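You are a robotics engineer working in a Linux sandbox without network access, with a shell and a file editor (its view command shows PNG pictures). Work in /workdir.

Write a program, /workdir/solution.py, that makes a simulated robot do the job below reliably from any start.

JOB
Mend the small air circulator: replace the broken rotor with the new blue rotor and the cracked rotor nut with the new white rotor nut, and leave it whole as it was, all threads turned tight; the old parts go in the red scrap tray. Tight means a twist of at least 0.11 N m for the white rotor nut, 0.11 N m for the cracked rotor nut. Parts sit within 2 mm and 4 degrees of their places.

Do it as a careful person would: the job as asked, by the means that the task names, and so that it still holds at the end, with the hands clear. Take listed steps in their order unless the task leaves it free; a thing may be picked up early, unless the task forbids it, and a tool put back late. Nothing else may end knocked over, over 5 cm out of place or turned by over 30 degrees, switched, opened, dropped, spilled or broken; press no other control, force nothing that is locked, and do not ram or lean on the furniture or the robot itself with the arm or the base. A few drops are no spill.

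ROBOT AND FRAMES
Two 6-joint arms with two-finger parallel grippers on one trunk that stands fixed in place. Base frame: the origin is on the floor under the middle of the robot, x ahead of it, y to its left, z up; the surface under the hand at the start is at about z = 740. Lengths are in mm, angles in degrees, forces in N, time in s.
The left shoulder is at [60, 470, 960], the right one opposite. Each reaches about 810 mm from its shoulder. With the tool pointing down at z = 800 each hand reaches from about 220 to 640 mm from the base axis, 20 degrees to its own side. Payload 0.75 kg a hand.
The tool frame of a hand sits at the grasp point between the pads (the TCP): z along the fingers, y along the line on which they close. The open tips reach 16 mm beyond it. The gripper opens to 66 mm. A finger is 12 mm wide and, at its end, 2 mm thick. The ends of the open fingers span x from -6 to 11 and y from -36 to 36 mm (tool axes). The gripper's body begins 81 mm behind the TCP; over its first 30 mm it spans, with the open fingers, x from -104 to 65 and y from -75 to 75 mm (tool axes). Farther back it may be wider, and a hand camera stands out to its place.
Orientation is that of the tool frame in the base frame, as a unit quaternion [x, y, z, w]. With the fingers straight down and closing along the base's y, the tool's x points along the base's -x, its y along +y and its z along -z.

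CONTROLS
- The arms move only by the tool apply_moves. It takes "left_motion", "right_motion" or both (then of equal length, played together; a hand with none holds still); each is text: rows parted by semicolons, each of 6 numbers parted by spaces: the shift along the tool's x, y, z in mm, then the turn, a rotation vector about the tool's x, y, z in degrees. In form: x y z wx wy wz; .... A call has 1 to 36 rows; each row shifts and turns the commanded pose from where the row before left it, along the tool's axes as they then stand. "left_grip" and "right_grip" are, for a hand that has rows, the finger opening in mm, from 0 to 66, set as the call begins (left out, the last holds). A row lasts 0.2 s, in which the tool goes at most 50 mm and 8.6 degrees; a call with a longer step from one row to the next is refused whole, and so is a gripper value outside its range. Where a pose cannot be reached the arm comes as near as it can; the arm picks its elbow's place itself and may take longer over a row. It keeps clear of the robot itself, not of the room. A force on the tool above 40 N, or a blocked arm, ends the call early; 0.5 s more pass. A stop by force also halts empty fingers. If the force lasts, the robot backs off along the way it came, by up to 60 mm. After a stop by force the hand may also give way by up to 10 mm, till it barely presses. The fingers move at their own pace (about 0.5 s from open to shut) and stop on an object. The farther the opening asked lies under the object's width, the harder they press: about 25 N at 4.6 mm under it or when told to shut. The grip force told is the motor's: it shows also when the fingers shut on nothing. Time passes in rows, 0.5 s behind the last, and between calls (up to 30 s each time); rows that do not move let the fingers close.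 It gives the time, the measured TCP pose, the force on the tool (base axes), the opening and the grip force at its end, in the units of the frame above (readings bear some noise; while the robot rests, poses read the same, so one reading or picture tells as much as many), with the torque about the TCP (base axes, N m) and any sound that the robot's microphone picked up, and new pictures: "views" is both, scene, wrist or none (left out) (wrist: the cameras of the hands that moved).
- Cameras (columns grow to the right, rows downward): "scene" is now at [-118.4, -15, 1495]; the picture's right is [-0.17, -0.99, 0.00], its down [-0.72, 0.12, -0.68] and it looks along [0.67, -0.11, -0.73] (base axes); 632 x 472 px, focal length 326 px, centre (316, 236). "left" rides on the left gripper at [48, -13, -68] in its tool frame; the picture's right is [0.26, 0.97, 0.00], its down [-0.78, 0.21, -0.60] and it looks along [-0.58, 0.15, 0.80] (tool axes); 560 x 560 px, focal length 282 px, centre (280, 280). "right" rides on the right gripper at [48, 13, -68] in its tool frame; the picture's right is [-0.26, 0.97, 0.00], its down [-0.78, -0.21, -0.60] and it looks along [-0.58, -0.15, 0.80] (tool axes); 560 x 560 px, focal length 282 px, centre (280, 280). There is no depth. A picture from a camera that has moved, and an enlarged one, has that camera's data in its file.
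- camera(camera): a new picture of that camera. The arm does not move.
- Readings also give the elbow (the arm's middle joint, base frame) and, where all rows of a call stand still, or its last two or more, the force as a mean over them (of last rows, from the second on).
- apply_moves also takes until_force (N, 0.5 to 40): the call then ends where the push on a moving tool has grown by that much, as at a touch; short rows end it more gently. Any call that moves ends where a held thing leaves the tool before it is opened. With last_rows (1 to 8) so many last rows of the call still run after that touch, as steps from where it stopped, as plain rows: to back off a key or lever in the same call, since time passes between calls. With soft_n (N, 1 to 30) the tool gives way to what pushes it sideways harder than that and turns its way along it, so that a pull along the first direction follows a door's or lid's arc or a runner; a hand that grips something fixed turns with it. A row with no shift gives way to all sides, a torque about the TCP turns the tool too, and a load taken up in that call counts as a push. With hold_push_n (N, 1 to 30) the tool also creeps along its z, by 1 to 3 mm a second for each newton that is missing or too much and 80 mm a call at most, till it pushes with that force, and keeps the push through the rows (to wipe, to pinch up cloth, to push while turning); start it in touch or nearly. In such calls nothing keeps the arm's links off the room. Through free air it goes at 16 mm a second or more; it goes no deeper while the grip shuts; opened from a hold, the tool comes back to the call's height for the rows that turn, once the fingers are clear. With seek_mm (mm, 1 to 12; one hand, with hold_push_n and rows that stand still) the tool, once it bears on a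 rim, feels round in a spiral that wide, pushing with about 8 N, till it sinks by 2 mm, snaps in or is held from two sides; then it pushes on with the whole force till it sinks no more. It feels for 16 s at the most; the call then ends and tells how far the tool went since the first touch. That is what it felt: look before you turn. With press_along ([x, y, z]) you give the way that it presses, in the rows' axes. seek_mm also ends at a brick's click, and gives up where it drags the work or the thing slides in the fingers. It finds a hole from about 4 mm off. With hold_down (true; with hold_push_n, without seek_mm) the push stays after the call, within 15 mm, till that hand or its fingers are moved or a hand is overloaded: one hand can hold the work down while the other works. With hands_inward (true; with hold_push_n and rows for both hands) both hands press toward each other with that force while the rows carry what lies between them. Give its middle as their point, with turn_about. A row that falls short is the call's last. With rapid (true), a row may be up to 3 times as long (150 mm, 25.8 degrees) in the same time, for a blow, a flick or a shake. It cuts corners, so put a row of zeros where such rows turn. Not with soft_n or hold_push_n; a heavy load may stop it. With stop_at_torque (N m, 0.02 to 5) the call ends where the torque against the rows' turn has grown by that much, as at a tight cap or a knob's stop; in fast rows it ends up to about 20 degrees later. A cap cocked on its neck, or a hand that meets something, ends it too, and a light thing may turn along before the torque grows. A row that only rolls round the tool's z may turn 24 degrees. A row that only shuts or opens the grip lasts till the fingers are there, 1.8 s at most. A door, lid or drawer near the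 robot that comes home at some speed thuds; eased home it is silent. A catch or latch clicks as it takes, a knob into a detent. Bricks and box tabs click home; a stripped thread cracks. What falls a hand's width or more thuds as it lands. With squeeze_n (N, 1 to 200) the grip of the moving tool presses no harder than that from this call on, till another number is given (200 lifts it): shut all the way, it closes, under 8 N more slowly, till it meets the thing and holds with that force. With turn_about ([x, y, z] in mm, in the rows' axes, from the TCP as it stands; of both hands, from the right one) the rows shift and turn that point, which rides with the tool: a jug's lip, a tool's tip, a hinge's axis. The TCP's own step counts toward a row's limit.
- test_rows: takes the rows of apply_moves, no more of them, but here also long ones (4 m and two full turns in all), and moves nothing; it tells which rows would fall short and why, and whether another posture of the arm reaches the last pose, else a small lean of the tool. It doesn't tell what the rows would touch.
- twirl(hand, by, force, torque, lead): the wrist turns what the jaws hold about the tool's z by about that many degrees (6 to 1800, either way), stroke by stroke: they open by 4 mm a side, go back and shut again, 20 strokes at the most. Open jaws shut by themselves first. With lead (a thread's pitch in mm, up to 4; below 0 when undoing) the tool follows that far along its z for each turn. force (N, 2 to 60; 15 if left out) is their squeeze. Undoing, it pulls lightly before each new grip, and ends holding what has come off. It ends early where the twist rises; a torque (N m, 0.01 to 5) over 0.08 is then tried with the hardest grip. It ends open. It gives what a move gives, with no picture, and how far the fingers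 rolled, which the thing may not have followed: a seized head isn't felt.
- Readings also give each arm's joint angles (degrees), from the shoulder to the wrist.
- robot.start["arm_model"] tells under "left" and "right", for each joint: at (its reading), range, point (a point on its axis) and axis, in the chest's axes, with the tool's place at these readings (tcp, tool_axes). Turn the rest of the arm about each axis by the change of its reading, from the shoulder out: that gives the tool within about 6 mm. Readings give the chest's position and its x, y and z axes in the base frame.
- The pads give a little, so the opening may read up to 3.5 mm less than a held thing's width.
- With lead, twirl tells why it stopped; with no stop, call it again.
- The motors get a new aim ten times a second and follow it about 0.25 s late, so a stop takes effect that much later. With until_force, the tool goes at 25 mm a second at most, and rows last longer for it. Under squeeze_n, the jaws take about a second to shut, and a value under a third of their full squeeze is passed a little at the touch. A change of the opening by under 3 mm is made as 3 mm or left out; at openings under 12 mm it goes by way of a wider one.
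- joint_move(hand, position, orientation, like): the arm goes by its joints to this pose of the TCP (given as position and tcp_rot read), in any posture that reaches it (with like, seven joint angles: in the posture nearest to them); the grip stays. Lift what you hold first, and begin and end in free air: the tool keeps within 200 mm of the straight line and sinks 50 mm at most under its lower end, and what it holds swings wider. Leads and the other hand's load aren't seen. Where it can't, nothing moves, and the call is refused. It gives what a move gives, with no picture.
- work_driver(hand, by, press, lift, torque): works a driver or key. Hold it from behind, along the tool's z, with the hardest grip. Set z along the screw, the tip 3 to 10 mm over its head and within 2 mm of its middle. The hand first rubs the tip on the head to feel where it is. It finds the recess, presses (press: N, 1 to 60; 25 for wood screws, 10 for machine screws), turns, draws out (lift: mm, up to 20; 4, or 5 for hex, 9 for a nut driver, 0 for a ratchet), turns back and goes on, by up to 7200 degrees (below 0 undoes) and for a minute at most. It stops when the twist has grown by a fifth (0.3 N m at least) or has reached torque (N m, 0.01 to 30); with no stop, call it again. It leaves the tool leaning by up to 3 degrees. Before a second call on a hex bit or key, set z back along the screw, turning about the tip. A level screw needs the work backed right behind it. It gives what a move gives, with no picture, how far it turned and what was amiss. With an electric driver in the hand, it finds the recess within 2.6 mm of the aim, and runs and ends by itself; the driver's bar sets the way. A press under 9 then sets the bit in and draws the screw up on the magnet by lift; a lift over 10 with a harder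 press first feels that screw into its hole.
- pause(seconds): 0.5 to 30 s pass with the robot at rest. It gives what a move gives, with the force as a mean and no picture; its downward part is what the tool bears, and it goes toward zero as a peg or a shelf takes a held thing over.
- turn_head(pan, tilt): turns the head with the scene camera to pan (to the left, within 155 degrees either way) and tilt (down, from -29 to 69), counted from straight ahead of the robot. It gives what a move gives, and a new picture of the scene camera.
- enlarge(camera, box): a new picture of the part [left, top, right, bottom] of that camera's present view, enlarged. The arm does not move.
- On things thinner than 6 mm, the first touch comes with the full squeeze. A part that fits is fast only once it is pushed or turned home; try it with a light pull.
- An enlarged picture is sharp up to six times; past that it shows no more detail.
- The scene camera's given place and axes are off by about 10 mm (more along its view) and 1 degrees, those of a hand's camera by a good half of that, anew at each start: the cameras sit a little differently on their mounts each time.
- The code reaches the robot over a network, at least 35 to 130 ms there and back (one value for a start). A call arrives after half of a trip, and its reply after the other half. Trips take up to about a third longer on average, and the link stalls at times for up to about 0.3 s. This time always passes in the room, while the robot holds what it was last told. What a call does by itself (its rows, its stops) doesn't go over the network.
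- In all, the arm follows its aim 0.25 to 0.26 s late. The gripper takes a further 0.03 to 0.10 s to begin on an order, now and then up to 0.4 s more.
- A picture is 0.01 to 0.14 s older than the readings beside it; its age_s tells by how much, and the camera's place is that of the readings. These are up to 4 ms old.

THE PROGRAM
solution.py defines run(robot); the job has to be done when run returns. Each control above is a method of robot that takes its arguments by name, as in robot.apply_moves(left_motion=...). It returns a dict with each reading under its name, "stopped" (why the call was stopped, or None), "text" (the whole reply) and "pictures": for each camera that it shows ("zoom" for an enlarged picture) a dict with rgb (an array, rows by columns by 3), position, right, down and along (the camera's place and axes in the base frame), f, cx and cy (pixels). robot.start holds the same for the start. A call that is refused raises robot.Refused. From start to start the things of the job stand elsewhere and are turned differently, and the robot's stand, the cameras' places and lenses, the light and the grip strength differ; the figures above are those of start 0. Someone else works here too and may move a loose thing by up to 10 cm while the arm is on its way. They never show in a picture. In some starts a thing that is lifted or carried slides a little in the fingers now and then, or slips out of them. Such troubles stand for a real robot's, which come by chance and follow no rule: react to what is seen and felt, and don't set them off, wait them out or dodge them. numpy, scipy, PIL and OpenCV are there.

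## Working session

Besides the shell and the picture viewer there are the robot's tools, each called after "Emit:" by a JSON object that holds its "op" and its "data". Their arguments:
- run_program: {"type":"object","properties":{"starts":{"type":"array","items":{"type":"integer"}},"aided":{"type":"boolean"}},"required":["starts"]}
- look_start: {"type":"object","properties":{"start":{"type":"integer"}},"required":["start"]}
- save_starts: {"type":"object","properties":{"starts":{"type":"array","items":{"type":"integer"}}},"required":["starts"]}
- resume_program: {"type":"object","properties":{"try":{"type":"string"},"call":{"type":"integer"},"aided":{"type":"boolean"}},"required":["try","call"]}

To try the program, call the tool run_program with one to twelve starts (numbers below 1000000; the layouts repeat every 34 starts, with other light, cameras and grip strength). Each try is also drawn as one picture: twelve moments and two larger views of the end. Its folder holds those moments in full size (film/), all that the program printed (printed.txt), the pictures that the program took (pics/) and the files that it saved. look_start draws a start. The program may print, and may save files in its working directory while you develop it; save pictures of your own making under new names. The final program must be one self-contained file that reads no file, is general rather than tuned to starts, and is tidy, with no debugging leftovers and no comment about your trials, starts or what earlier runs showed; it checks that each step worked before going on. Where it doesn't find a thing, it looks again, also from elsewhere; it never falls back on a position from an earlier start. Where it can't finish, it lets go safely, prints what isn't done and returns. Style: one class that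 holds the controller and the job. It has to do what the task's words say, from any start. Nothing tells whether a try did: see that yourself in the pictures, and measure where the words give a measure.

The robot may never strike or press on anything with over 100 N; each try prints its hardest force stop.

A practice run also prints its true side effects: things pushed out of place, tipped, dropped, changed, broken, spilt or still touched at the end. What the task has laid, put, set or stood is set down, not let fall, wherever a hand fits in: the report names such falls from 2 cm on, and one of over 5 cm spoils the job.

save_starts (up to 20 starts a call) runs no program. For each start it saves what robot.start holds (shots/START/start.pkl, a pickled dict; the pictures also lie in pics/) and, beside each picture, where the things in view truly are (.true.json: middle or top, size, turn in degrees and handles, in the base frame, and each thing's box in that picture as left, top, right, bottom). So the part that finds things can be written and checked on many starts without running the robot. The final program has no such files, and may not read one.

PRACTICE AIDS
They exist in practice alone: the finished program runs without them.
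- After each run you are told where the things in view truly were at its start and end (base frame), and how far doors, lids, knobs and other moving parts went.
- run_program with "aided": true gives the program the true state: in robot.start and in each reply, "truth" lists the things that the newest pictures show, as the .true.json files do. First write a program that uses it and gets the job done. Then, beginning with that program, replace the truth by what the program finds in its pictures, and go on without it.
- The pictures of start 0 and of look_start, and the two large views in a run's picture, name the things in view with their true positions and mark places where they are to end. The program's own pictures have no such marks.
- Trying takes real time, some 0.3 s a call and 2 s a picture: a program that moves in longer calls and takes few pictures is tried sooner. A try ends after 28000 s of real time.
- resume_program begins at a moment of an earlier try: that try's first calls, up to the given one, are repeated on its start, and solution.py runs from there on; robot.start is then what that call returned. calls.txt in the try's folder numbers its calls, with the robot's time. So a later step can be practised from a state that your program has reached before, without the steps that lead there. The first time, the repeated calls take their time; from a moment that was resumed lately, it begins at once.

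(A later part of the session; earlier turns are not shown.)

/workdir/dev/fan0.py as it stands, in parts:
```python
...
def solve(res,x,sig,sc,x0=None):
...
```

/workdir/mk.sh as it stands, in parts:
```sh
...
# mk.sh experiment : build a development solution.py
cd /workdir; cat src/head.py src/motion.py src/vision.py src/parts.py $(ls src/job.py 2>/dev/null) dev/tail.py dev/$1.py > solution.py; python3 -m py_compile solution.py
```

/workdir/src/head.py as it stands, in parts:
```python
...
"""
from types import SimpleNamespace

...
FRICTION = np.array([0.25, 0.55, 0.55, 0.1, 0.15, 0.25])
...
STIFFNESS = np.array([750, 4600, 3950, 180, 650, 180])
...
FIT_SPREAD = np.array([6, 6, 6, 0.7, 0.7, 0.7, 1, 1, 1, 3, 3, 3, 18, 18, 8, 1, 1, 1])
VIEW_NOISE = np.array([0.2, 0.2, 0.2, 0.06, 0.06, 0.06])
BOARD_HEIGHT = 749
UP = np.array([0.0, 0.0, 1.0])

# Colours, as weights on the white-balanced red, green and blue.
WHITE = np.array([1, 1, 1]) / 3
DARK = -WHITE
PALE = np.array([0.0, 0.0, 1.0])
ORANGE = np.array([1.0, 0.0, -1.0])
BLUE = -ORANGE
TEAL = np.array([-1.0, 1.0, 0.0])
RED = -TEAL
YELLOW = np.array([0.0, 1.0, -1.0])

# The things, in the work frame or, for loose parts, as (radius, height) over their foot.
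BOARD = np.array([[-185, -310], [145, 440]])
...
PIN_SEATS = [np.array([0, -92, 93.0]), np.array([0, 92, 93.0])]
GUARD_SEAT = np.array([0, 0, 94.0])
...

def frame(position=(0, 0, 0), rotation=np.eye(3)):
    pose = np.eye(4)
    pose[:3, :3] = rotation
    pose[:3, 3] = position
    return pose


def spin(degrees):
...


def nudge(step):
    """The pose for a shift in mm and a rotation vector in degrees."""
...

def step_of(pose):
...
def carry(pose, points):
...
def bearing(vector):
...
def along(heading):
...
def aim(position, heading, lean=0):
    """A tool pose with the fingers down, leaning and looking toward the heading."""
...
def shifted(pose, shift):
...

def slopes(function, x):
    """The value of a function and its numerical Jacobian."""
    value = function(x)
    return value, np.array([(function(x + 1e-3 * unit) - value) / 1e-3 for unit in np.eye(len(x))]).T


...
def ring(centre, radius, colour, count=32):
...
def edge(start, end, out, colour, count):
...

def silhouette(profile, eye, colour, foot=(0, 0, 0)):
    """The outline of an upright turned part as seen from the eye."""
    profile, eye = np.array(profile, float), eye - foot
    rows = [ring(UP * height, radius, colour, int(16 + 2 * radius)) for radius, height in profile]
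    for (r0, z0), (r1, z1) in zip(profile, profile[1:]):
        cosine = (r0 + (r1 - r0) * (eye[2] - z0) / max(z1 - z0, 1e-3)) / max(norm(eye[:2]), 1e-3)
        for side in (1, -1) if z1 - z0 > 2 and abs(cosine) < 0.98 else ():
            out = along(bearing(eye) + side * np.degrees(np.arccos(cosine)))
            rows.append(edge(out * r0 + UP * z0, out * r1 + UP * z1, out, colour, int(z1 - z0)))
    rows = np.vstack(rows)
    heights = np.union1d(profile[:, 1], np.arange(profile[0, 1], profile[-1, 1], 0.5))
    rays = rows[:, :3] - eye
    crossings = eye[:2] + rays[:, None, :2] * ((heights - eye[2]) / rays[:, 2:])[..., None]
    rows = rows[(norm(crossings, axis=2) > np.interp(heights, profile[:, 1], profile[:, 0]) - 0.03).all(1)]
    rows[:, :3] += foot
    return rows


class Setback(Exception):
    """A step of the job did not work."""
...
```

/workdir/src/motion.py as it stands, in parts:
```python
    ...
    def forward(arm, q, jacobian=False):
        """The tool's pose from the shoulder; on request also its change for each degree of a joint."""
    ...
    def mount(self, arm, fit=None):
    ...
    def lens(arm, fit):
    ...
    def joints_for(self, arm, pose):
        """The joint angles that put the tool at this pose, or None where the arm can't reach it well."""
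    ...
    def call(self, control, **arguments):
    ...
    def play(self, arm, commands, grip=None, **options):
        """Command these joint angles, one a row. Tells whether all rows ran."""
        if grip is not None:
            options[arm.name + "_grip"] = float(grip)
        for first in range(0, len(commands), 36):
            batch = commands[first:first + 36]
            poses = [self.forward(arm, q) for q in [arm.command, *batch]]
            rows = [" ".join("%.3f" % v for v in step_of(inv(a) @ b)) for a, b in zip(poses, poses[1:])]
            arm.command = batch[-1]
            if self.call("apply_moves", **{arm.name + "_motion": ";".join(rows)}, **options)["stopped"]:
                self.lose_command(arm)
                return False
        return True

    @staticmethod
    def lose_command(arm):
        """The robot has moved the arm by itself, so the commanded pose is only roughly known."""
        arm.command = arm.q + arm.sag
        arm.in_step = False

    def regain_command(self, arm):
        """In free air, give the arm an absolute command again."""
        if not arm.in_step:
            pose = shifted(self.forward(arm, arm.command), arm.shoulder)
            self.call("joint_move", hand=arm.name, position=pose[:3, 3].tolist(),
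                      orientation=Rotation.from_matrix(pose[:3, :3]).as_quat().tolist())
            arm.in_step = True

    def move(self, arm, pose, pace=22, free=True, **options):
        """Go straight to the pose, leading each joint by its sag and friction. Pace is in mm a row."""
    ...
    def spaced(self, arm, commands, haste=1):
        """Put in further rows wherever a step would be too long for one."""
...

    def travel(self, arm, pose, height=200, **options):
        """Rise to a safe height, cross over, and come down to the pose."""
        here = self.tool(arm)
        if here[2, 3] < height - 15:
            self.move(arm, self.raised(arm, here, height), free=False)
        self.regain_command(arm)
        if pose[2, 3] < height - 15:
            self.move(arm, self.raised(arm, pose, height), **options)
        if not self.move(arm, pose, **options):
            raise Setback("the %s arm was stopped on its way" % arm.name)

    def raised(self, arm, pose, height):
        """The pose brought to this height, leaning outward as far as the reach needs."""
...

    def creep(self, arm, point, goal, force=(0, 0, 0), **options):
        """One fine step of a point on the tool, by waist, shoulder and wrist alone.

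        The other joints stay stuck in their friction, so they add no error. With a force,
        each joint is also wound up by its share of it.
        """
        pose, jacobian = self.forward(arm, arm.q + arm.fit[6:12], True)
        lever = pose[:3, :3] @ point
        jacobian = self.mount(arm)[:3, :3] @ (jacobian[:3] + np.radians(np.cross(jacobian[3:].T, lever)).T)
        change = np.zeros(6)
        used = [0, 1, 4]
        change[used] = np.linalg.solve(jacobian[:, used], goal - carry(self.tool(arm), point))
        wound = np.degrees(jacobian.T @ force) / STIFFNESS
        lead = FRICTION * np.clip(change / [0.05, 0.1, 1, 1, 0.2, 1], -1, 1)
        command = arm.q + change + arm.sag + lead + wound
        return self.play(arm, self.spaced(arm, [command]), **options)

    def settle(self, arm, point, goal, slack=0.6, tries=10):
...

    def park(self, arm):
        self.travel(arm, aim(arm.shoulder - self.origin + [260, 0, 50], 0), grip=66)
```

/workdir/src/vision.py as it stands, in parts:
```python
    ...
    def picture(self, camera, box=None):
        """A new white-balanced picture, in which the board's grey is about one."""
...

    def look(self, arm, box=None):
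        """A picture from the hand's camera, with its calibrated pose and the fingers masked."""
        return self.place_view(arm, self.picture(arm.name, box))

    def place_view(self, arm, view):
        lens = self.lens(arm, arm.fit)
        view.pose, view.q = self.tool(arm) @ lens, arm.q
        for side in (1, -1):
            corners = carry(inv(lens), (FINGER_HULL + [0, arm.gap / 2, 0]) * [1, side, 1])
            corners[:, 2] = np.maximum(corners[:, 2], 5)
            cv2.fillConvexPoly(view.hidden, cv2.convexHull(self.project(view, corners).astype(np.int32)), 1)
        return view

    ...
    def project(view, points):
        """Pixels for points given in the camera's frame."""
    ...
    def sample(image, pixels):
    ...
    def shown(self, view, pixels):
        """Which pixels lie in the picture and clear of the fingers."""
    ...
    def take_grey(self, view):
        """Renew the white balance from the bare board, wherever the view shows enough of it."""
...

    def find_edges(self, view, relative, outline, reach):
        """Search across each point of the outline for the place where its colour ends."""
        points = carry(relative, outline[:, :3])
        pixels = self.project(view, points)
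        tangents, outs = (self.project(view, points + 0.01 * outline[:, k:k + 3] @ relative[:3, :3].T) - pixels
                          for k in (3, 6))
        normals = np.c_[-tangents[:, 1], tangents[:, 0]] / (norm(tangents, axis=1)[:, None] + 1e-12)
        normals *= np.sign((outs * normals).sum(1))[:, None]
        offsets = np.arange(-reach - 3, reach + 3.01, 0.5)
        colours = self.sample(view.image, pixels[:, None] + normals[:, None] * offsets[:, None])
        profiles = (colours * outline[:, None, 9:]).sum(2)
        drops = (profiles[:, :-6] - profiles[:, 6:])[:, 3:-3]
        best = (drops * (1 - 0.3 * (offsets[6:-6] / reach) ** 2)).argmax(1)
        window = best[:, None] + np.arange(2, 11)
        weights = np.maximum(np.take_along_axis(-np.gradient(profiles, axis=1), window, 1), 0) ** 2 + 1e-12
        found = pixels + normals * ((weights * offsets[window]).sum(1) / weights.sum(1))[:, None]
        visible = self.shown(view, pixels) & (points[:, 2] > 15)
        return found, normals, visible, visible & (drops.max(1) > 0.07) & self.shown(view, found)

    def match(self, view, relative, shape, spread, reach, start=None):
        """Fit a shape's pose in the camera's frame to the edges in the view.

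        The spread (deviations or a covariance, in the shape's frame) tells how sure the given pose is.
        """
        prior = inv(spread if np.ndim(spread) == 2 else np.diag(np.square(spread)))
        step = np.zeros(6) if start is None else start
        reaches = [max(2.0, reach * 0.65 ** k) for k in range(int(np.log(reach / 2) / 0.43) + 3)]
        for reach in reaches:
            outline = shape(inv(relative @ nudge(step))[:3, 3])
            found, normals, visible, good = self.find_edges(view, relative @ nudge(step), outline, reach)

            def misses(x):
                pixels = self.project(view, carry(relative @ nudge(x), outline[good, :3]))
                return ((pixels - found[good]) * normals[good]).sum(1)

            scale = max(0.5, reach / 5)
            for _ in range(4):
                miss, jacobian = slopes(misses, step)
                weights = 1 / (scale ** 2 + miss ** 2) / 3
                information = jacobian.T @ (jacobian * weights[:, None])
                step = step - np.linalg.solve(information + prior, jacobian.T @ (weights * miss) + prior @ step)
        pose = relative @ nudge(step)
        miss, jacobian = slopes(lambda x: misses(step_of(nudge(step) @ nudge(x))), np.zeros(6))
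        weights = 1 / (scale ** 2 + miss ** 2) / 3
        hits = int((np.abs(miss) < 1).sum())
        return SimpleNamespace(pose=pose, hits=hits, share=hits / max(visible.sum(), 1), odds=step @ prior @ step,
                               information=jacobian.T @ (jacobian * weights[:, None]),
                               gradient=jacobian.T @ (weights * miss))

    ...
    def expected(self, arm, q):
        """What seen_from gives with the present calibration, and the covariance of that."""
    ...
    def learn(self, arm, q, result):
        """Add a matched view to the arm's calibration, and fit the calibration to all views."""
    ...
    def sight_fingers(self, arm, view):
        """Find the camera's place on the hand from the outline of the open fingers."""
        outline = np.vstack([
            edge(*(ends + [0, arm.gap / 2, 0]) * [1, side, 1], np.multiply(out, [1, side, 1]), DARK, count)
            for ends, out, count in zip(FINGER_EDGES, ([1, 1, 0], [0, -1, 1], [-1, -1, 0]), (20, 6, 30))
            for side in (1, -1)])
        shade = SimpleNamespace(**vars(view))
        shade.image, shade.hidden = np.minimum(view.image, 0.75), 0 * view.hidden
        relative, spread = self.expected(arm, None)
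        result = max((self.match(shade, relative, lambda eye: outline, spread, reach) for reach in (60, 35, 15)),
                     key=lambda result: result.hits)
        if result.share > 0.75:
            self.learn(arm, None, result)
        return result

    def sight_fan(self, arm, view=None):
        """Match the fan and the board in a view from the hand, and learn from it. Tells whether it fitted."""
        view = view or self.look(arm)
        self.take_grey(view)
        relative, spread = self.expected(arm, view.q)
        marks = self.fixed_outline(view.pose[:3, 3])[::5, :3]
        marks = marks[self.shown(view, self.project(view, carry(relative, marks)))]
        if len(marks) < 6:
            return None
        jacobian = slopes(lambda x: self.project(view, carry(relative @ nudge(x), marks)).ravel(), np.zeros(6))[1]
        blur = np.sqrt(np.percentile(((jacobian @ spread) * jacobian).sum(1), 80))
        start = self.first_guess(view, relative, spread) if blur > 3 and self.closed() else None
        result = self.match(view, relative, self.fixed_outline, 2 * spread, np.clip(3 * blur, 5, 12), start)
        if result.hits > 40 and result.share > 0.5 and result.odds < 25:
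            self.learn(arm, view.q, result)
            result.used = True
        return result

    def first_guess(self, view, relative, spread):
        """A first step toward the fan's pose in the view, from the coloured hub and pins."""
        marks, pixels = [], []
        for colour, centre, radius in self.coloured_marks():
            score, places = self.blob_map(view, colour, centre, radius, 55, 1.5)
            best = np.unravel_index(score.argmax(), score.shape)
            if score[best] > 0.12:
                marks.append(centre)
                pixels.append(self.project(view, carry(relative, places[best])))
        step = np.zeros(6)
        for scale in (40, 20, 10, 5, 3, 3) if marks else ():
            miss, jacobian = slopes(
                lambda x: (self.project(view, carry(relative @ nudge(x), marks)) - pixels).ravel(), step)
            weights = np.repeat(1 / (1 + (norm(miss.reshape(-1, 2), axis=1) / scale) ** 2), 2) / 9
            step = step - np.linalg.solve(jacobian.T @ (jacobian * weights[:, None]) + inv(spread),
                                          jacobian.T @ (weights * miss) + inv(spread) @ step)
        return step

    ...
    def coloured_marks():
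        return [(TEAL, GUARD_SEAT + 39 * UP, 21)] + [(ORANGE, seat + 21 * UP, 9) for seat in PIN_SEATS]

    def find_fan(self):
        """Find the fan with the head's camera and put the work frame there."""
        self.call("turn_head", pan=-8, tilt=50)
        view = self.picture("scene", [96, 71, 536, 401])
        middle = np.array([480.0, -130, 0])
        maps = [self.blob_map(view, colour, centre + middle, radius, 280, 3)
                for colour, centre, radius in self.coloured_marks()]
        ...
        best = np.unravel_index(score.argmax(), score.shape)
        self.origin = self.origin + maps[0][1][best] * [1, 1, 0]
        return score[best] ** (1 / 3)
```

```bash
cd /workdir; mkdir -p old; cp -r src old/src1; python3 - <<'E'
import re
h=open('src/head.py').read()
a=h.index('# The things, in the work frame');b=h.index('def frame(')
h=h[:a]+'''# The hand, in the tool's frame: one finger's edges and hull (from its pad), and corners of the body.
FINGER_EDGES = np.array([[[8.35, 1.18, 15.88], [13.77, 11.19, -9.43]],
                         [[5.95, 0.35, 16.42], [-1.98, 0.12, 15.69]],
                         [[-1.5, 0.16, 15.85], [-15.85, 3.72, -27.81]]])
FINGER_HULL = np.array([[-4, -1, 18], [10, -1, 18], [10, 5, 18], [-24, -1, -50], [27, -1, -50],
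                        [27, 55, -45], [-24, 55, -45]])
FINGER_CORNERS = np.array([[11, 3, 16], [-6, 3, 16], [14, 12, -10], [20, 25, -35], [-18, 25, -35]])
BODY_CORNERS = np.array([[30, 75, -81], [-30, 75, -81], [30, 40, -81], [-30, 40, -81], [-65, 25, -81],
                         [-106, 25, -81], [66, 26, -62], [45, 26, -58]])

# The work place. Bulk is given as upright cylinders: x, y, radius, top.
BOARD = np.array([[-183.8, -308.8], [143.8, 438.8]])
HOLDERS = np.array([[-130.0, -185, 0], [-130, -245, 0]])
GUARD_REST = np.array([-20.0, -420, -9])
LUGS = np.array([[0.0, -92, 0], [0, 92, 0]])
FAN_BULK = np.array([[0, 0, 84, 112], [0, -92, 14, 118], [0, 92, 14, 118], [-90, 0, 14, 85], [90, 0, 14, 85]])

# Turned parts, as (radius, height) over their foot, and the corners of one rotor blade.
PIN = [(1.56, 0), (2.82, 2.1), (2.82, 11), (7, 11), (7, 21.3), (8.5, 21.3), (8.5, 23), (5, 24.5)]
NUT = [(12.6, 0), (12.6, 12.9), (10, 16.3), (4, 17.8)]
BLADE = np.array([[u, v, 9.1 + 0.33 * v] for u, v in
                  [(24, -10.1), (46.3, -18.6), (60, -10.75), (62.5, 7.7), (51, 22.3), (24, 12.2)]])


'''+h[b:]
h=h.replace('''def slopes(function, x):''','''def upright(place, turn=0):
    return frame(place, spin(turn * UP))


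def turn_of(pose):
    return bearing(pose[:3, 0])


def wrapped(angle):
    return (angle + 180) % 360 - 180


def mirrored(points):
    return np.vstack([points, points * [1, -1, 1]])


def slopes(function, x):''')
h=h.replace('''def silhouette(profile, eye, colour, foot=(0, 0, 0)):''','''def rectangle(centre, halves, colour, count):
    rows = []
    for k in range(4):
        out = along(90 * k)
        middle, side = centre + out * halves[k % 2], np.cross(UP, out) * halves[1 - k % 2] * 0.82
        rows.append(edge(middle - side, middle + side, out, colour, count))
    return np.vstack(rows)


def placed(pose, outline):
    rotation = pose[:3, :3].T
    return np.c_[carry(pose, outline[:, :3]), outline[:, 3:6] @ rotation, outline[:, 6:9] @ rotation, outline[:, 9:]]


def far_side(outline, eye):
    return outline[((outline[:, :3] - eye) * outline[:, 6:9]).sum(1) > 0]


def silhouette(profile, colour, eye):''')
h=h.replace("profile, eye = np.array(profile, float), eye - foot","profile = np.array(profile, float)")
h=h.replace('''    rows = rows[(norm(crossings, axis=2) > np.interp(heights, profile[:, 1], profile[:, 0]) - 0.03).all(1)]
    rows[:, :3] += foot
    return rows
''','''    return rows[(norm(crossings, axis=2) > np.interp(heights, profile[:, 1], profile[:, 0]) - 0.03).all(1)]


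def rotor_outline(colour, eye):
    """Five blades, less what the hub hides of them, and the bore."""
    blade = np.vstack([edge(a, b, np.cross(b - a, UP) / norm(b - a), colour, int(norm(b - a) / 3.5))
                       for a, b in zip(BLADE, BLADE[1:])])
    rows = np.vstack([placed(upright(0, 72 * k), blade) for k in range(5)])
    rays = rows[:, :3] - eye
    rows = rows[norm(eye[:2] + rays[:, :2] * (28 - eye[2]) / rays[:, 2:], axis=1) > 19]
    return np.vstack([rows, ring(28 * UP, 3.05, DARK - 0.5 * colour, 24)])


def rim_outline(height, bore):
    """The outer edge of the fan's or the guard's rim, with the ends and holes of both lugs."""
    rim = ring(height * UP, 82, WHITE, 120)
    rows = [rim[np.abs(rim[:, 0]) > 14]]
    for lug in LUGS:
        end = lug * 101 / 92 + height * UP
        rows += [ring(lug + height * UP, bore, DARK, 20), edge(end - [7, 0, 0], end + [7, 0, 0], lug / 92, WHITE, 5)]
    return np.vstack(rows)


def holder_outline(eye):
    return np.vstack([ring(12 * UP, 3.3, DARK, 24), rectangle(12 * UP, (11.06, 11.06), ORANGE + WHITE, 10)])


def tray_outline(eye):
    return far_side(rectangle(22 * UP, (82, 130), RED, 20), eye)
''')
h=h.replace("from types import SimpleNamespace","from functools import partial\nfrom types import SimpleNamespace")
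h=h.replace("PALE = np.array([0.0, 0.0, 1.0])\n","")
open('src/head.py','w').write(h)

m=open('src/motion.py').read()
m=m.replace('''            if self.call("apply_moves", **{arm.name + "_motion": ";".join(rows)}, **options)["stopped"]:
                self.lose_command(arm)
                return False
        return True

    @staticmethod
    def lose_command(arm):
        """The robot has moved the arm by itself, so the commanded pose is only roughly known."""
        arm.command = arm.q + arm.sag
        arm.in_step = False
''','''            stopped = self.call("apply_moves", **{arm.name + "_motion": ";".join(rows)}, **options)["stopped"]
            if stopped:
                arm.command, arm.in_step = arm.q, False
            if arm.held and (arm.gap < arm.held.width - 4 or "left the tool" in (stopped or "")):
                part, arm.held = arm.held, None
                part.state = "missing"
                raise Setback("the %s slipped out of the fingers" % part.name)
            if stopped:
                return False
        return True
''')
m=m.replace('''"""In free air, give the arm an absolute command again."""''','''"""After a stop the commanded pose is only roughly known; in free air, give an absolute one."""''')
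m=m.replace('''    def travel(self, arm, pose, height=200, **options):
        """Rise to a safe height, cross over, and come down to the pose."""
        here = self.tool(arm)
        if here[2, 3] < height - 15:
            self.move(arm, self.raised(arm, here, height), free=False)
        self.regain_command(arm)
        if pose[2, 3] < height - 15:
            self.move(arm, self.raised(arm, pose, height), **options)
        if not self.move(arm, pose, **options):
            raise Setback("the %s arm was stopped on its way" % arm.name)
''','''    def travel(self, arm, pose, **options):
        """Rise to a safe height, cross over, and come down to the pose."""
        here = self.tool(arm)
        height = (140 if self.guard.state == "fitted" else 118) + 22 + (arm.held.grip + 16 if arm.held else 16)
        if norm((pose - here)[:2, 3]) < 25 and abs(wrapped(turn_of(pose) - turn_of(here))) < 20:
            height = min(height, max(here[2, 3], pose[2, 3]))
        if here[2, 3] < height - 8:
            self.move(arm, self.raised(arm, here, height), free=False)
        self.regain_command(arm)
        stops = [self.raised(arm, pose, height), pose] if pose[2, 3] < height - 8 else [pose]
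        if not all(self.move(arm, stop, **options) for stop in stops):
            raise Setback("the %s arm was stopped on its way" % arm.name)

    def rise(self, arm, distance, **options):
        here = self.tool(arm)
        self.move(arm, self.raised(arm, here, here[2, 3] + distance), free=False, **options)
''')
m=m.replace('''        pose, jacobian = self.forward(arm, arm.q + arm.fit[6:12], True)
        lever = pose[:3, :3] @ point
        jacobian = self.mount(arm)[:3, :3] @ (jacobian[:3] + np.radians(np.cross(jacobian[3:].T, lever)).T)
        change = np.zeros(6)
        used = [0, 1, 4]
        change[used] = np.linalg.solve(jacobian[:, used], goal - carry(self.tool(arm), point))
        wound = np.degrees(jacobian.T @ force) / STIFFNESS
        lead = FRICTION * np.clip(change / [0.05, 0.1, 1, 1, 0.2, 1], -1, 1)
        command = arm.q + change + arm.sag + lead + wound
        return self.play(arm, self.spaced(arm, [command]), **options)
''','''        change = np.zeros(6)
        used = [0, 1, 4]
        change[used] = np.linalg.solve(self.levers(arm, point)[:, used], goal - carry(self.tool(arm), point))
        lead = FRICTION * np.clip(change / [0.05, 0.1, 1, 1, 0.2, 1], -1, 1)
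        command = arm.q + change + arm.sag + lead + self.winding(arm, point, push)
        return self.play(arm, self.spaced(arm, [command]))
''')
m=m.replace('''    def creep(self, arm, point, goal, force=(0, 0, 0), **options):
        """One fine step of a point on the tool, by waist, shoulder and wrist alone.

        The other joints stay stuck in their friction, so they add no error. With a force,
        each joint is also wound up by its share of it.
        """
''','''    def levers(self, arm, point):
        """How far a point on the tool goes for a degree of each joint."""
        pose, jacobian = self.forward(arm, arm.q + arm.fit[6:12], True)
        swing = np.radians(np.cross(jacobian[3:].T, pose[:3, :3] @ point)).T
        return self.mount(arm)[:3, :3] @ (jacobian[:3] + swing)

    def winding(self, arm, point, push):
        """How far each joint's command must lead for the point to push down with this force."""
        return -push * np.degrees(self.levers(arm, point)[2]) / STIFFNESS

    def creep(self, arm, point, goal, push=0):
        """One fine step of a point on the tool, by waist, shoulder and wrist alone.

        The other joints stay stuck in their friction, so they add no error.
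        """
''')
m=m.replace('''    def park(self, arm):
        self.travel(arm, aim(arm.shoulder - self.origin + [260, 0, 50], 0), grip=66)
''','''    def park(self, arm):
        pose = aim(arm.shoulder - self.origin + [260, 0, 30], 0)
        if norm((self.tool(arm) - pose)[:3, 3]) > 40:
            self.travel(arm, pose)
''')
open('src/motion.py','w').write(m)

v=open('src/vision.py').read()
v=v.replace('''    def look(self, arm, box=None):
        """A picture from the hand's camera, with its calibrated pose and the fingers masked."""
        return self.place_view(arm, self.picture(arm.name, box))
''','''    def look(self, arm, place=None):
        """A picture from the hand's camera, with its calibrated pose; round a given place, enlarged twice."""
        box = None
        if place is not None:
            ray = carry(inv(self.tool(arm) @ self.lens(arm, arm.fit)), place)
            middle = np.clip(ray[:2] / max(ray[2], 1) * 282 + 280, 140, 420).round()
            box = np.r_[middle - 140, middle + 140]
        return self.place_view(arm, self.picture(arm.name, box))
''')
v=v.replace('''        view.pose, view.q = self.tool(arm) @ lens, arm.q
''','''        view.pose, view.q, view.hidden = self.tool(arm) @ lens, arm.q, 0 * view.hidden
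''')
v=v.replace('''    def find_edges(self''','''    def scan(self, view, thing, pose, span, turns):
        """Try a thing's outline at shifts and turns round a pose. Gives the best score and its pose."""
        steps = np.arange(-(span // thing.pitch), span // thing.pitch + 1) * thing.pitch
        shifts = np.array([[x, y, 0] for x in steps for y in steps])
        best = (-1, pose)
        for turn in turns:
            turned = pose @ upright(0, turn)
            outline = placed(turned, thing.outline(carry(inv(turned), view.pose[:3, 3])))
            outline = outline[::len(outline) // 100 + 1]
            inner, outer = (self.project(view, carry(inv(view.pose), shifts[:, None] + outline[:, :3] + side))
                            for side in (-thing.pitch * outline[:, 6:9], thing.pitch * outline[:, 6:9]))
            drops = ((self.sample(view.image, inner) - self.sample(view.image, outer)) * outline[:, 9:]).sum(2)
            scores = (np.clip(drops / 0.25, -0.3, 1) * self.shown(view, inner) * self.shown(view, outer)).mean(1)
            if scores.max() > best[0]:
                best = (scores.max(), shifted(turned, shifts[scores.argmax()]))
        return best

    def find_edges(self''')
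v=v.replace('''def match(self, view, relative, shape, spread, reach, start=None):''','''def match(self, view, relative, shape, spread, reach, start=None, grain=1):''')
v=v.replace('''        The spread (deviations or a covariance, in the shape's frame) tells how sure the given pose is.
''','''        The spread (deviations or a covariance, in the shape's frame) tells how sure the given pose is;
        reach and grain, in pixels, how far off its edges may lie at first and in the end.
''')
v=v.replace("reaches = [max(2.0, reach * 0.65 ** k) for k in range(int(np.log(reach / 2) / 0.43) + 3)]\n        for reach in reaches:","reaches = [max(grain + 1, reach * 0.65 ** k) for k in range(int(np.log(max(reach / 2, 1)) / 0.43) + 3)]\n        for reach in reaches:")
v=v.replace("scale = max(0.5, reach / 5)","scale = max(grain / 2, reach / 5)").replace("(np.abs(miss) < 1)","(np.abs(miss) < grain)")
v=v.replace('''            self.learn(arm, None, result)
        return result
''','''            self.learn(arm, None, result)
        self.place_view(arm, view)
''')
a=v.index('    def sight_fan(');b=v.index('    def first_guess')
v=v[:a]+'''    def sight_scene(self, arm, view):
        """Match the closed fan and the board in a view from the hand, and learn from it. Tells whether it fitted."""
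        relative, spread = self.expected(arm, view.q)
        marks = self.scene_outline(view.pose[:3, 3])[::5, :3]
        marks = marks[self.shown(view, self.project(view, carry(relative, marks)))]
        if len(marks) < 6:
            return False
        jacobian = slopes(lambda x: self.project(view, carry(relative @ nudge(x), marks)).ravel(), np.zeros(6))[1]
        blur = np.sqrt(np.percentile(((jacobian @ spread) * jacobian).sum(1), 80))
        start = self.first_guess(view, relative, spread) if blur > 3 and len(arm.views) < 3 else None
        result = self.match(view, relative, self.scene_outline, 2 * spread, np.clip(3 * blur, 5, 12), start)
        if result.hits < 40 or result.share < 0.5 or result.odds > 25:
            return False
        self.learn(arm, view.q, result)
        return True

    @staticmethod
    def scene_outline(eye):
        """The edges of the board, the empty pin holders and the closed fan."""
        (x0, y0), (x1, y1) = BOARD
        rim = ring(104.2 * UP, 82, WHITE, 120)
        return np.vstack([
            edge([x1, y0, 0], [x1, y1, 0], [1, 0, 0], DARK, 75), edge([x0, y0, 0], [x1, y0, 0], [0, -1, 0], DARK, 33),
            edge([x0, y1, 0], [x1, y1, 0], [0, 1, 0], DARK, 33), rim[np.abs(rim[:, 0]) > 14],
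            far_side(ring(134.2 * UP, 20.9, TEAL, 48), eye),
            *[placed(frame(holder), holder_outline(eye)) for holder in HOLDERS],
            *[far_side(ring(lug + 115.9 * UP, 8.5, ORANGE, 32), eye) for lug in LUGS]])

'''+v[b:]
v=v.replace('''        return [(TEAL, GUARD_SEAT + 39 * UP, 21)] + [(ORANGE, seat + 21 * UP, 9) for seat in PIN_SEATS]''','''        return [(TEAL, 133 * UP, 21)] + [(ORANGE, lug + 114 * UP, 9) for lug in LUGS]''')
v=v.replace('''        self.origin = self.origin + maps[0][1][best] * [1, 1, 0]
        return score[best] ** (1 / 3)
''','''        if score[best] < 0.08 ** 3:
            raise Setback("the fan isn't seen")
        self.origin = self.origin + maps[0][1][best] * [1, 1, 0]

    def calibrate(self, arm, outlooks):
        """Look at the scene from these outlooks: place, heading from the arm's bearing, lean, distance."""
        fitted = 0
        for place, turn, lean, distance in outlooks:
            self.travel(arm, self.outlook(arm, place, turn, lean, distance), grip=66)
            view = self.look(arm, place if distance < 80 else None)
            if distance >= 80:
                self.take_grey(view)
            if not arm.views:
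                self.sight_fingers(arm, view)
            fitted += self.sight_scene(arm, view)
        if fitted < 0.6 * len(outlooks):
            arm.fit, arm.doubt, arm.views = np.zeros(18), np.diag(FIT_SPREAD ** 2), []
            raise Setback("the %s hand's camera doesn't see the fan as expected" % arm.name)

    def outlook(self, arm, place, turn, lean, distance):
        """A pose that points at the place from a distance, drawn back and leaning as far as the reach needs."""
        azimuth = self.azimuth(arm, place)
        for extra in range(60):
            pose = aim(place - 3 * extra * along(azimuth), azimuth + turn, lean + extra / 2) @ frame(-distance * UP)
            if self.joints_for(arm, pose) is not None:
                break
        return pose
''')
open('src/vision.py','w').write(v)
E
cat > src/parts.py <<'E'

    # ------------------------------------------------------------------ the things

    @staticmethod
    def make_thing(name, outline, pitch, state="fixed", seat=None, level=0, turns=(0,), grain=1.0, **sizes):
        """A thing that can be found by its outline, searched in steps of its pitch and at these turns.

        A part also has a radius, a height, the width and height of its grip, a seat in the fan
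        and the height over that seat at which it enters it.
        """
        return SimpleNamespace(name=name, outline=outline, pitch=pitch, state=state, seat=seat, level=level,
                               turns=turns, grain=grain, pose=frame(level * UP), refuted=[], **sizes)

    def make_parts(self):
        make = self.make_thing
        nut = dict(pitch=2.5, seat=100 * UP, grain=2.5, radius=14, height=18, width=24.2, grip=5, entry=10, pinch=0)
        rotor = dict(pitch=4, seat=72 * UP, turns=range(-36, 36, 6), radius=63, height=28, width=30.8, grip=18,
                     entry=38, pinch=1.5)
        self.fan = make("fan", self.fan_outline, 2, turns=range(-20, 21, 2))
        self.tray = make("scrap tray", tray_outline, 8, "missing", turns=range(-90, 90, 6), grain=2.5, radius=85)
        self.pins = [make("guard pin", partial(silhouette, PIN, RED), 1.5, "fitted", lug + 93 * UP, grain=1.5,
                          radius=9, height=25, width=15.5, grip=16.5, entry=11, pinch=1.5) for lug in LUGS]
        self.guard = make("guard", self.guard_outline, 3, "fitted", 94 * UP,
                          radius=101, height=42, width=40.7, grip=33, entry=7, pinch=1.5)
        self.old_nut = make("cracked rotor nut", partial(silhouette, NUT, RED), state="fitted", **nut)
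        self.new_nut = make("white rotor nut", partial(silhouette, NUT, WHITE), state="missing", **nut)
        self.old_rotor = make("broken rotor", partial(rotor_outline, YELLOW), state="fitted", **rotor)
        self.new_rotor = make("blue rotor", partial(rotor_outline, BLUE), state="missing", **rotor)
        self.parts = [*self.pins, self.guard, self.old_nut, self.old_rotor, self.new_nut, self.new_rotor]
        self.follow_fan()

    def fan_outline(self, eye):
        if self.guard.state != "fitted":
            return np.vstack([rim_outline(100, 2.9), far_side(ring(100 * UP, 74.9, DARK, 60) * INWARD, eye) * INWARD])
        rows = rim_outline(104.2, 3.35)
        for pin, lug in zip(self.pins, LUGS):
            if pin.state == "fitted":
                head = far_side(ring(lug + 115.9 * UP, 8.5, ORANGE, 40), eye)
                rows = np.vstack([rows[norm((rows[:, :3] - lug)[:, :2], axis=1) > 13], head])
        return rows

    def guard_outline(self, eye):
        """The hub; in the hand also the rim, which is hard to tell from the pale table."""
        hub = far_side(ring(40.2 * UP, 20.9, TEAL, 60), eye)
        return np.vstack([hub, rim_outline(10.2, 3.35)]) if self.guard.state == "held" else hub

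    def seat_of(self, part):
        return self.fan.pose @ frame(part.seat)

    def follow_fan(self):
        for part in self.parts:
            if part.state == "fitted":
                part.pose, part.level = self.seat_of(part), part.seat[2]

    def locate(self, view, thing, span):
        """Measure a standing thing within span of where it is believed to be. Tells whether it is there."""
        pose = upright(np.r_[thing.pose[:2, 3], thing.level], turn_of(thing.pose))
        pose = self.scan(view, thing, pose, span, thing.turns)[1]
        relative = inv(view.pose) @ pose
        distance = norm(carry(relative, thing.outline(inv(relative)[:3, 3])[:, :3]), axis=1).mean()
        result = self.match(view, relative, thing.outline, [4, 4, 0.8, 0.3, 0.3, 4 if len(thing.turns) > 1 else 0.01],
                            max(4, 1.5 * thing.pitch * view.focal / distance), grain=thing.grain)
        found = result.hits >= 15 and result.share > 0.55 and result.odds < 25
        if found:
            thing.pose = view.pose @ result.pose
        return found

    def locate_fan(self, view, span=10):
        found = self.locate(view, self.fan, span)
        self.follow_fan()
        return found

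    def measure_hold(self, arm, view):
        """Measure how the held part sits in the fingers. Tells whether it was seen."""
        part = arm.held
        pinch = inv(part.in_hand) @ frame(self.pinch(part))
        jacobian = slopes(lambda x: step_of(pinch @ nudge(x) @ inv(pinch)), np.zeros(6))[1]
        spread = jacobian @ np.diag(np.square([2, 0.5, 2, 0.7, 3, 3 if len(part.turns) > 1 else 1])) @ jacobian.T
        relative = inv(self.lens(arm, arm.fit)) @ part.in_hand
        for reach in (2, 5, 10):
            result = self.match(view, relative, part.outline, spread * reach / 2, reach * view.focal / 110,
                                grain=part.grain)
            if result.hits >= 15 and result.share > 0.6:
                part.in_hand = self.lens(arm, arm.fit) @ result.pose
                return True
        return False

    def search(self, thing):
        """Look for a missing thing all over the board: with the head first, then also from the hands."""
        for arm in self.arms:
            self.park(arm)
        views = [self.picture("scene", [96, 71, 536, 401])]
        self.take_grey(views[0])
        for arm, y in [(self.right, -190), (self.right, 30), (self.left, 250)] if thing.refuted else ():
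            if arm.views and not arm.held:
                self.travel(arm, self.outlook(arm, np.array([-20.0, y, 0]), 0, 5, 240), grip=66)
                views.append(self.look(arm))
                self.park(arm)
        finds = [self.scan(view, thing, frame([x, y, 0]), 45, thing.turns[::2])
                 for view in views for x in range(-160, 121, 70) for y in range(-280, 421, 70)]
        finds = [(score, pose) for score, pose in finds if norm((pose - self.fan.pose)[:2, 3]) > 95
                 and all(norm(pose[:2, 3] - place) > 15 for place in thing.refuted[1:])]
        score, pose = max(finds, key=lambda find: find[0])
        if score < 0.3:
            thing.refuted.append(self.fan.pose[:2, 3])
            raise Setback("the %s isn't seen" % thing.name)
        thing.pose, thing.level, thing.state = pose, 0, "loose"

    # ------------------------------------------------------------------ planning

    @staticmethod
    def pinch(part):
        """The point between the pads that lies on the held part's axis."""
        return np.array([part.pinch, 0, 11.0])

    def grip_pose(self, part, place, heading, lean):
        """The tool's pose for holding the part upright with its foot at the place."""
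        height = part.grip + 8 * np.sin(np.radians(lean)) + 5 * np.cos(np.radians(lean))
        return aim(place + height * UP, heading, lean) @ frame(-self.pinch(part))

    @staticmethod
    def carry_pose(part, target, heading):
        """The tool's pose that stands the held part at the target; without a heading, turned like it, too."""
        tool = inv(part.in_hand)
        if heading is None:
            return target @ tool
        return upright(target[:3, 3], heading + 90 - bearing(tool[:3, 1])) @ tool

    def bulk(self, but):
        """Upright cylinders round all that stands about, but for one part."""
        rows = [np.c_[carry(self.fan.pose, FAN_BULK[:, :3] * [1, 1, 0])[:, :2], FAN_BULK[:, 2:]],
                [[x, y, 16, 12] for x, y, _ in HOLDERS]]
        rows += [[[*part.pose[:2, 3], part.radius, part.level + part.height]] for part in self.parts
                 if part is not but and (part.state in ("loose", "stowed") or part.state == "fitted" == self.guard.state)]
        return np.vstack(rows)

    def clear(self, part, pose):
        """Whether the open hand keeps clear of the tray's rim and of all else at this pose."""
        fingers = mirrored(FINGER_CORNERS + [0, part.width / 2 + 7, 0])
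        points = carry(pose, np.vstack([fingers, mirrored(BODY_CORNERS)]))
        bulk = self.bulk(part)
        beside = norm(points[:, None, :2] - bulk[:, :2], axis=2) - bulk[:, 2]
        return points[len(fingers):, 2].min() > 30 and np.maximum(beside - 3, points[:, 2:] - bulk[:, 3]).min() > 3

    def heading_for(self, arm, part, place, lean):
        """The most fitting heading at which the arm can hold the part at this place and above it, or None."""
        best = self.azimuth(arm, place)
        if part is self.guard:
            headings = [turn_of(self.fan.pose)]
        elif part in self.pins and place[2] > 50:
            headings = np.linspace(turn_of(self.fan.pose), best, 5)
        else:
            headings = best + np.array(sorted(range(-120, 121, 15), key=abs))
        for heading in headings:
            pose = self.grip_pose(part, place, heading, lean)
            if (place[2] > 50 or self.clear(part, pose)) and all(
                    self.joints_for(arm, shifted(pose, lift * UP)) is not None for lift in (HOVER + part.entry / 2, 0)):
                return heading
        return None

    def plan(self, arm, part, places, leans=range(0, 51, 5)):
        """The least lean at which the arm can hold the part at all these places, with a heading for each."""
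        for lean in leans:
            headings = [self.heading_for(arm, part, place, lean) for place in places]
            if None not in headings:
                return SimpleNamespace(lean=lean, headings=headings)
        return None

    def relay_spot(self, part):
        """A free spot on the board that both arms reach with upright fingers, or nearly so."""
        bulk = self.bulk(part)
        spots = [np.array([x, y, 0.0]) for x in range(-155, -50, 15) for y in range(-90, 300, 15)]
        spots.sort(key=lambda spot: max(norm(spot - self.mount(arm)[:3, 3]) for arm in self.arms))
        for spot in spots:
            room = min((norm(bulk[:, :2] - spot[:2], axis=1) - bulk[:, 2]).min(),
                       (np.abs(carry(inv(self.tray.pose), spot)[:2]) - [82, 130]).max())
            if room > part.radius + 20 and all(self.plan(arm, part, [spot], (0, 10, 20)) for arm in self.arms):
                return spot
        raise Setback("no room to pass the %s from hand to hand" % part.name)
E
python3 - <<'E'
p=open('/workdir/src/parts.py').read()
p=p.replace('''            return np.vstack([rim_outline(100, 2.9), far_side(ring(100 * UP, 74.9, DARK, 60) * INWARD, eye) * INWARD])''','''            return np.vstack([rim_outline(100, 2.9), ring(100 * UP, 74.9, DARK, 60)])''')
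open('/workdir/src/parts.py','w').write(p)
h=open('/workdir/src/head.py').read()
h=h.replace("BOARD_HEIGHT = 749\n","BOARD_HEIGHT = 749\nHOVER = 35\n")
open('/workdir/src/head.py','w').write(h)
E
```

```text
(no output)
```

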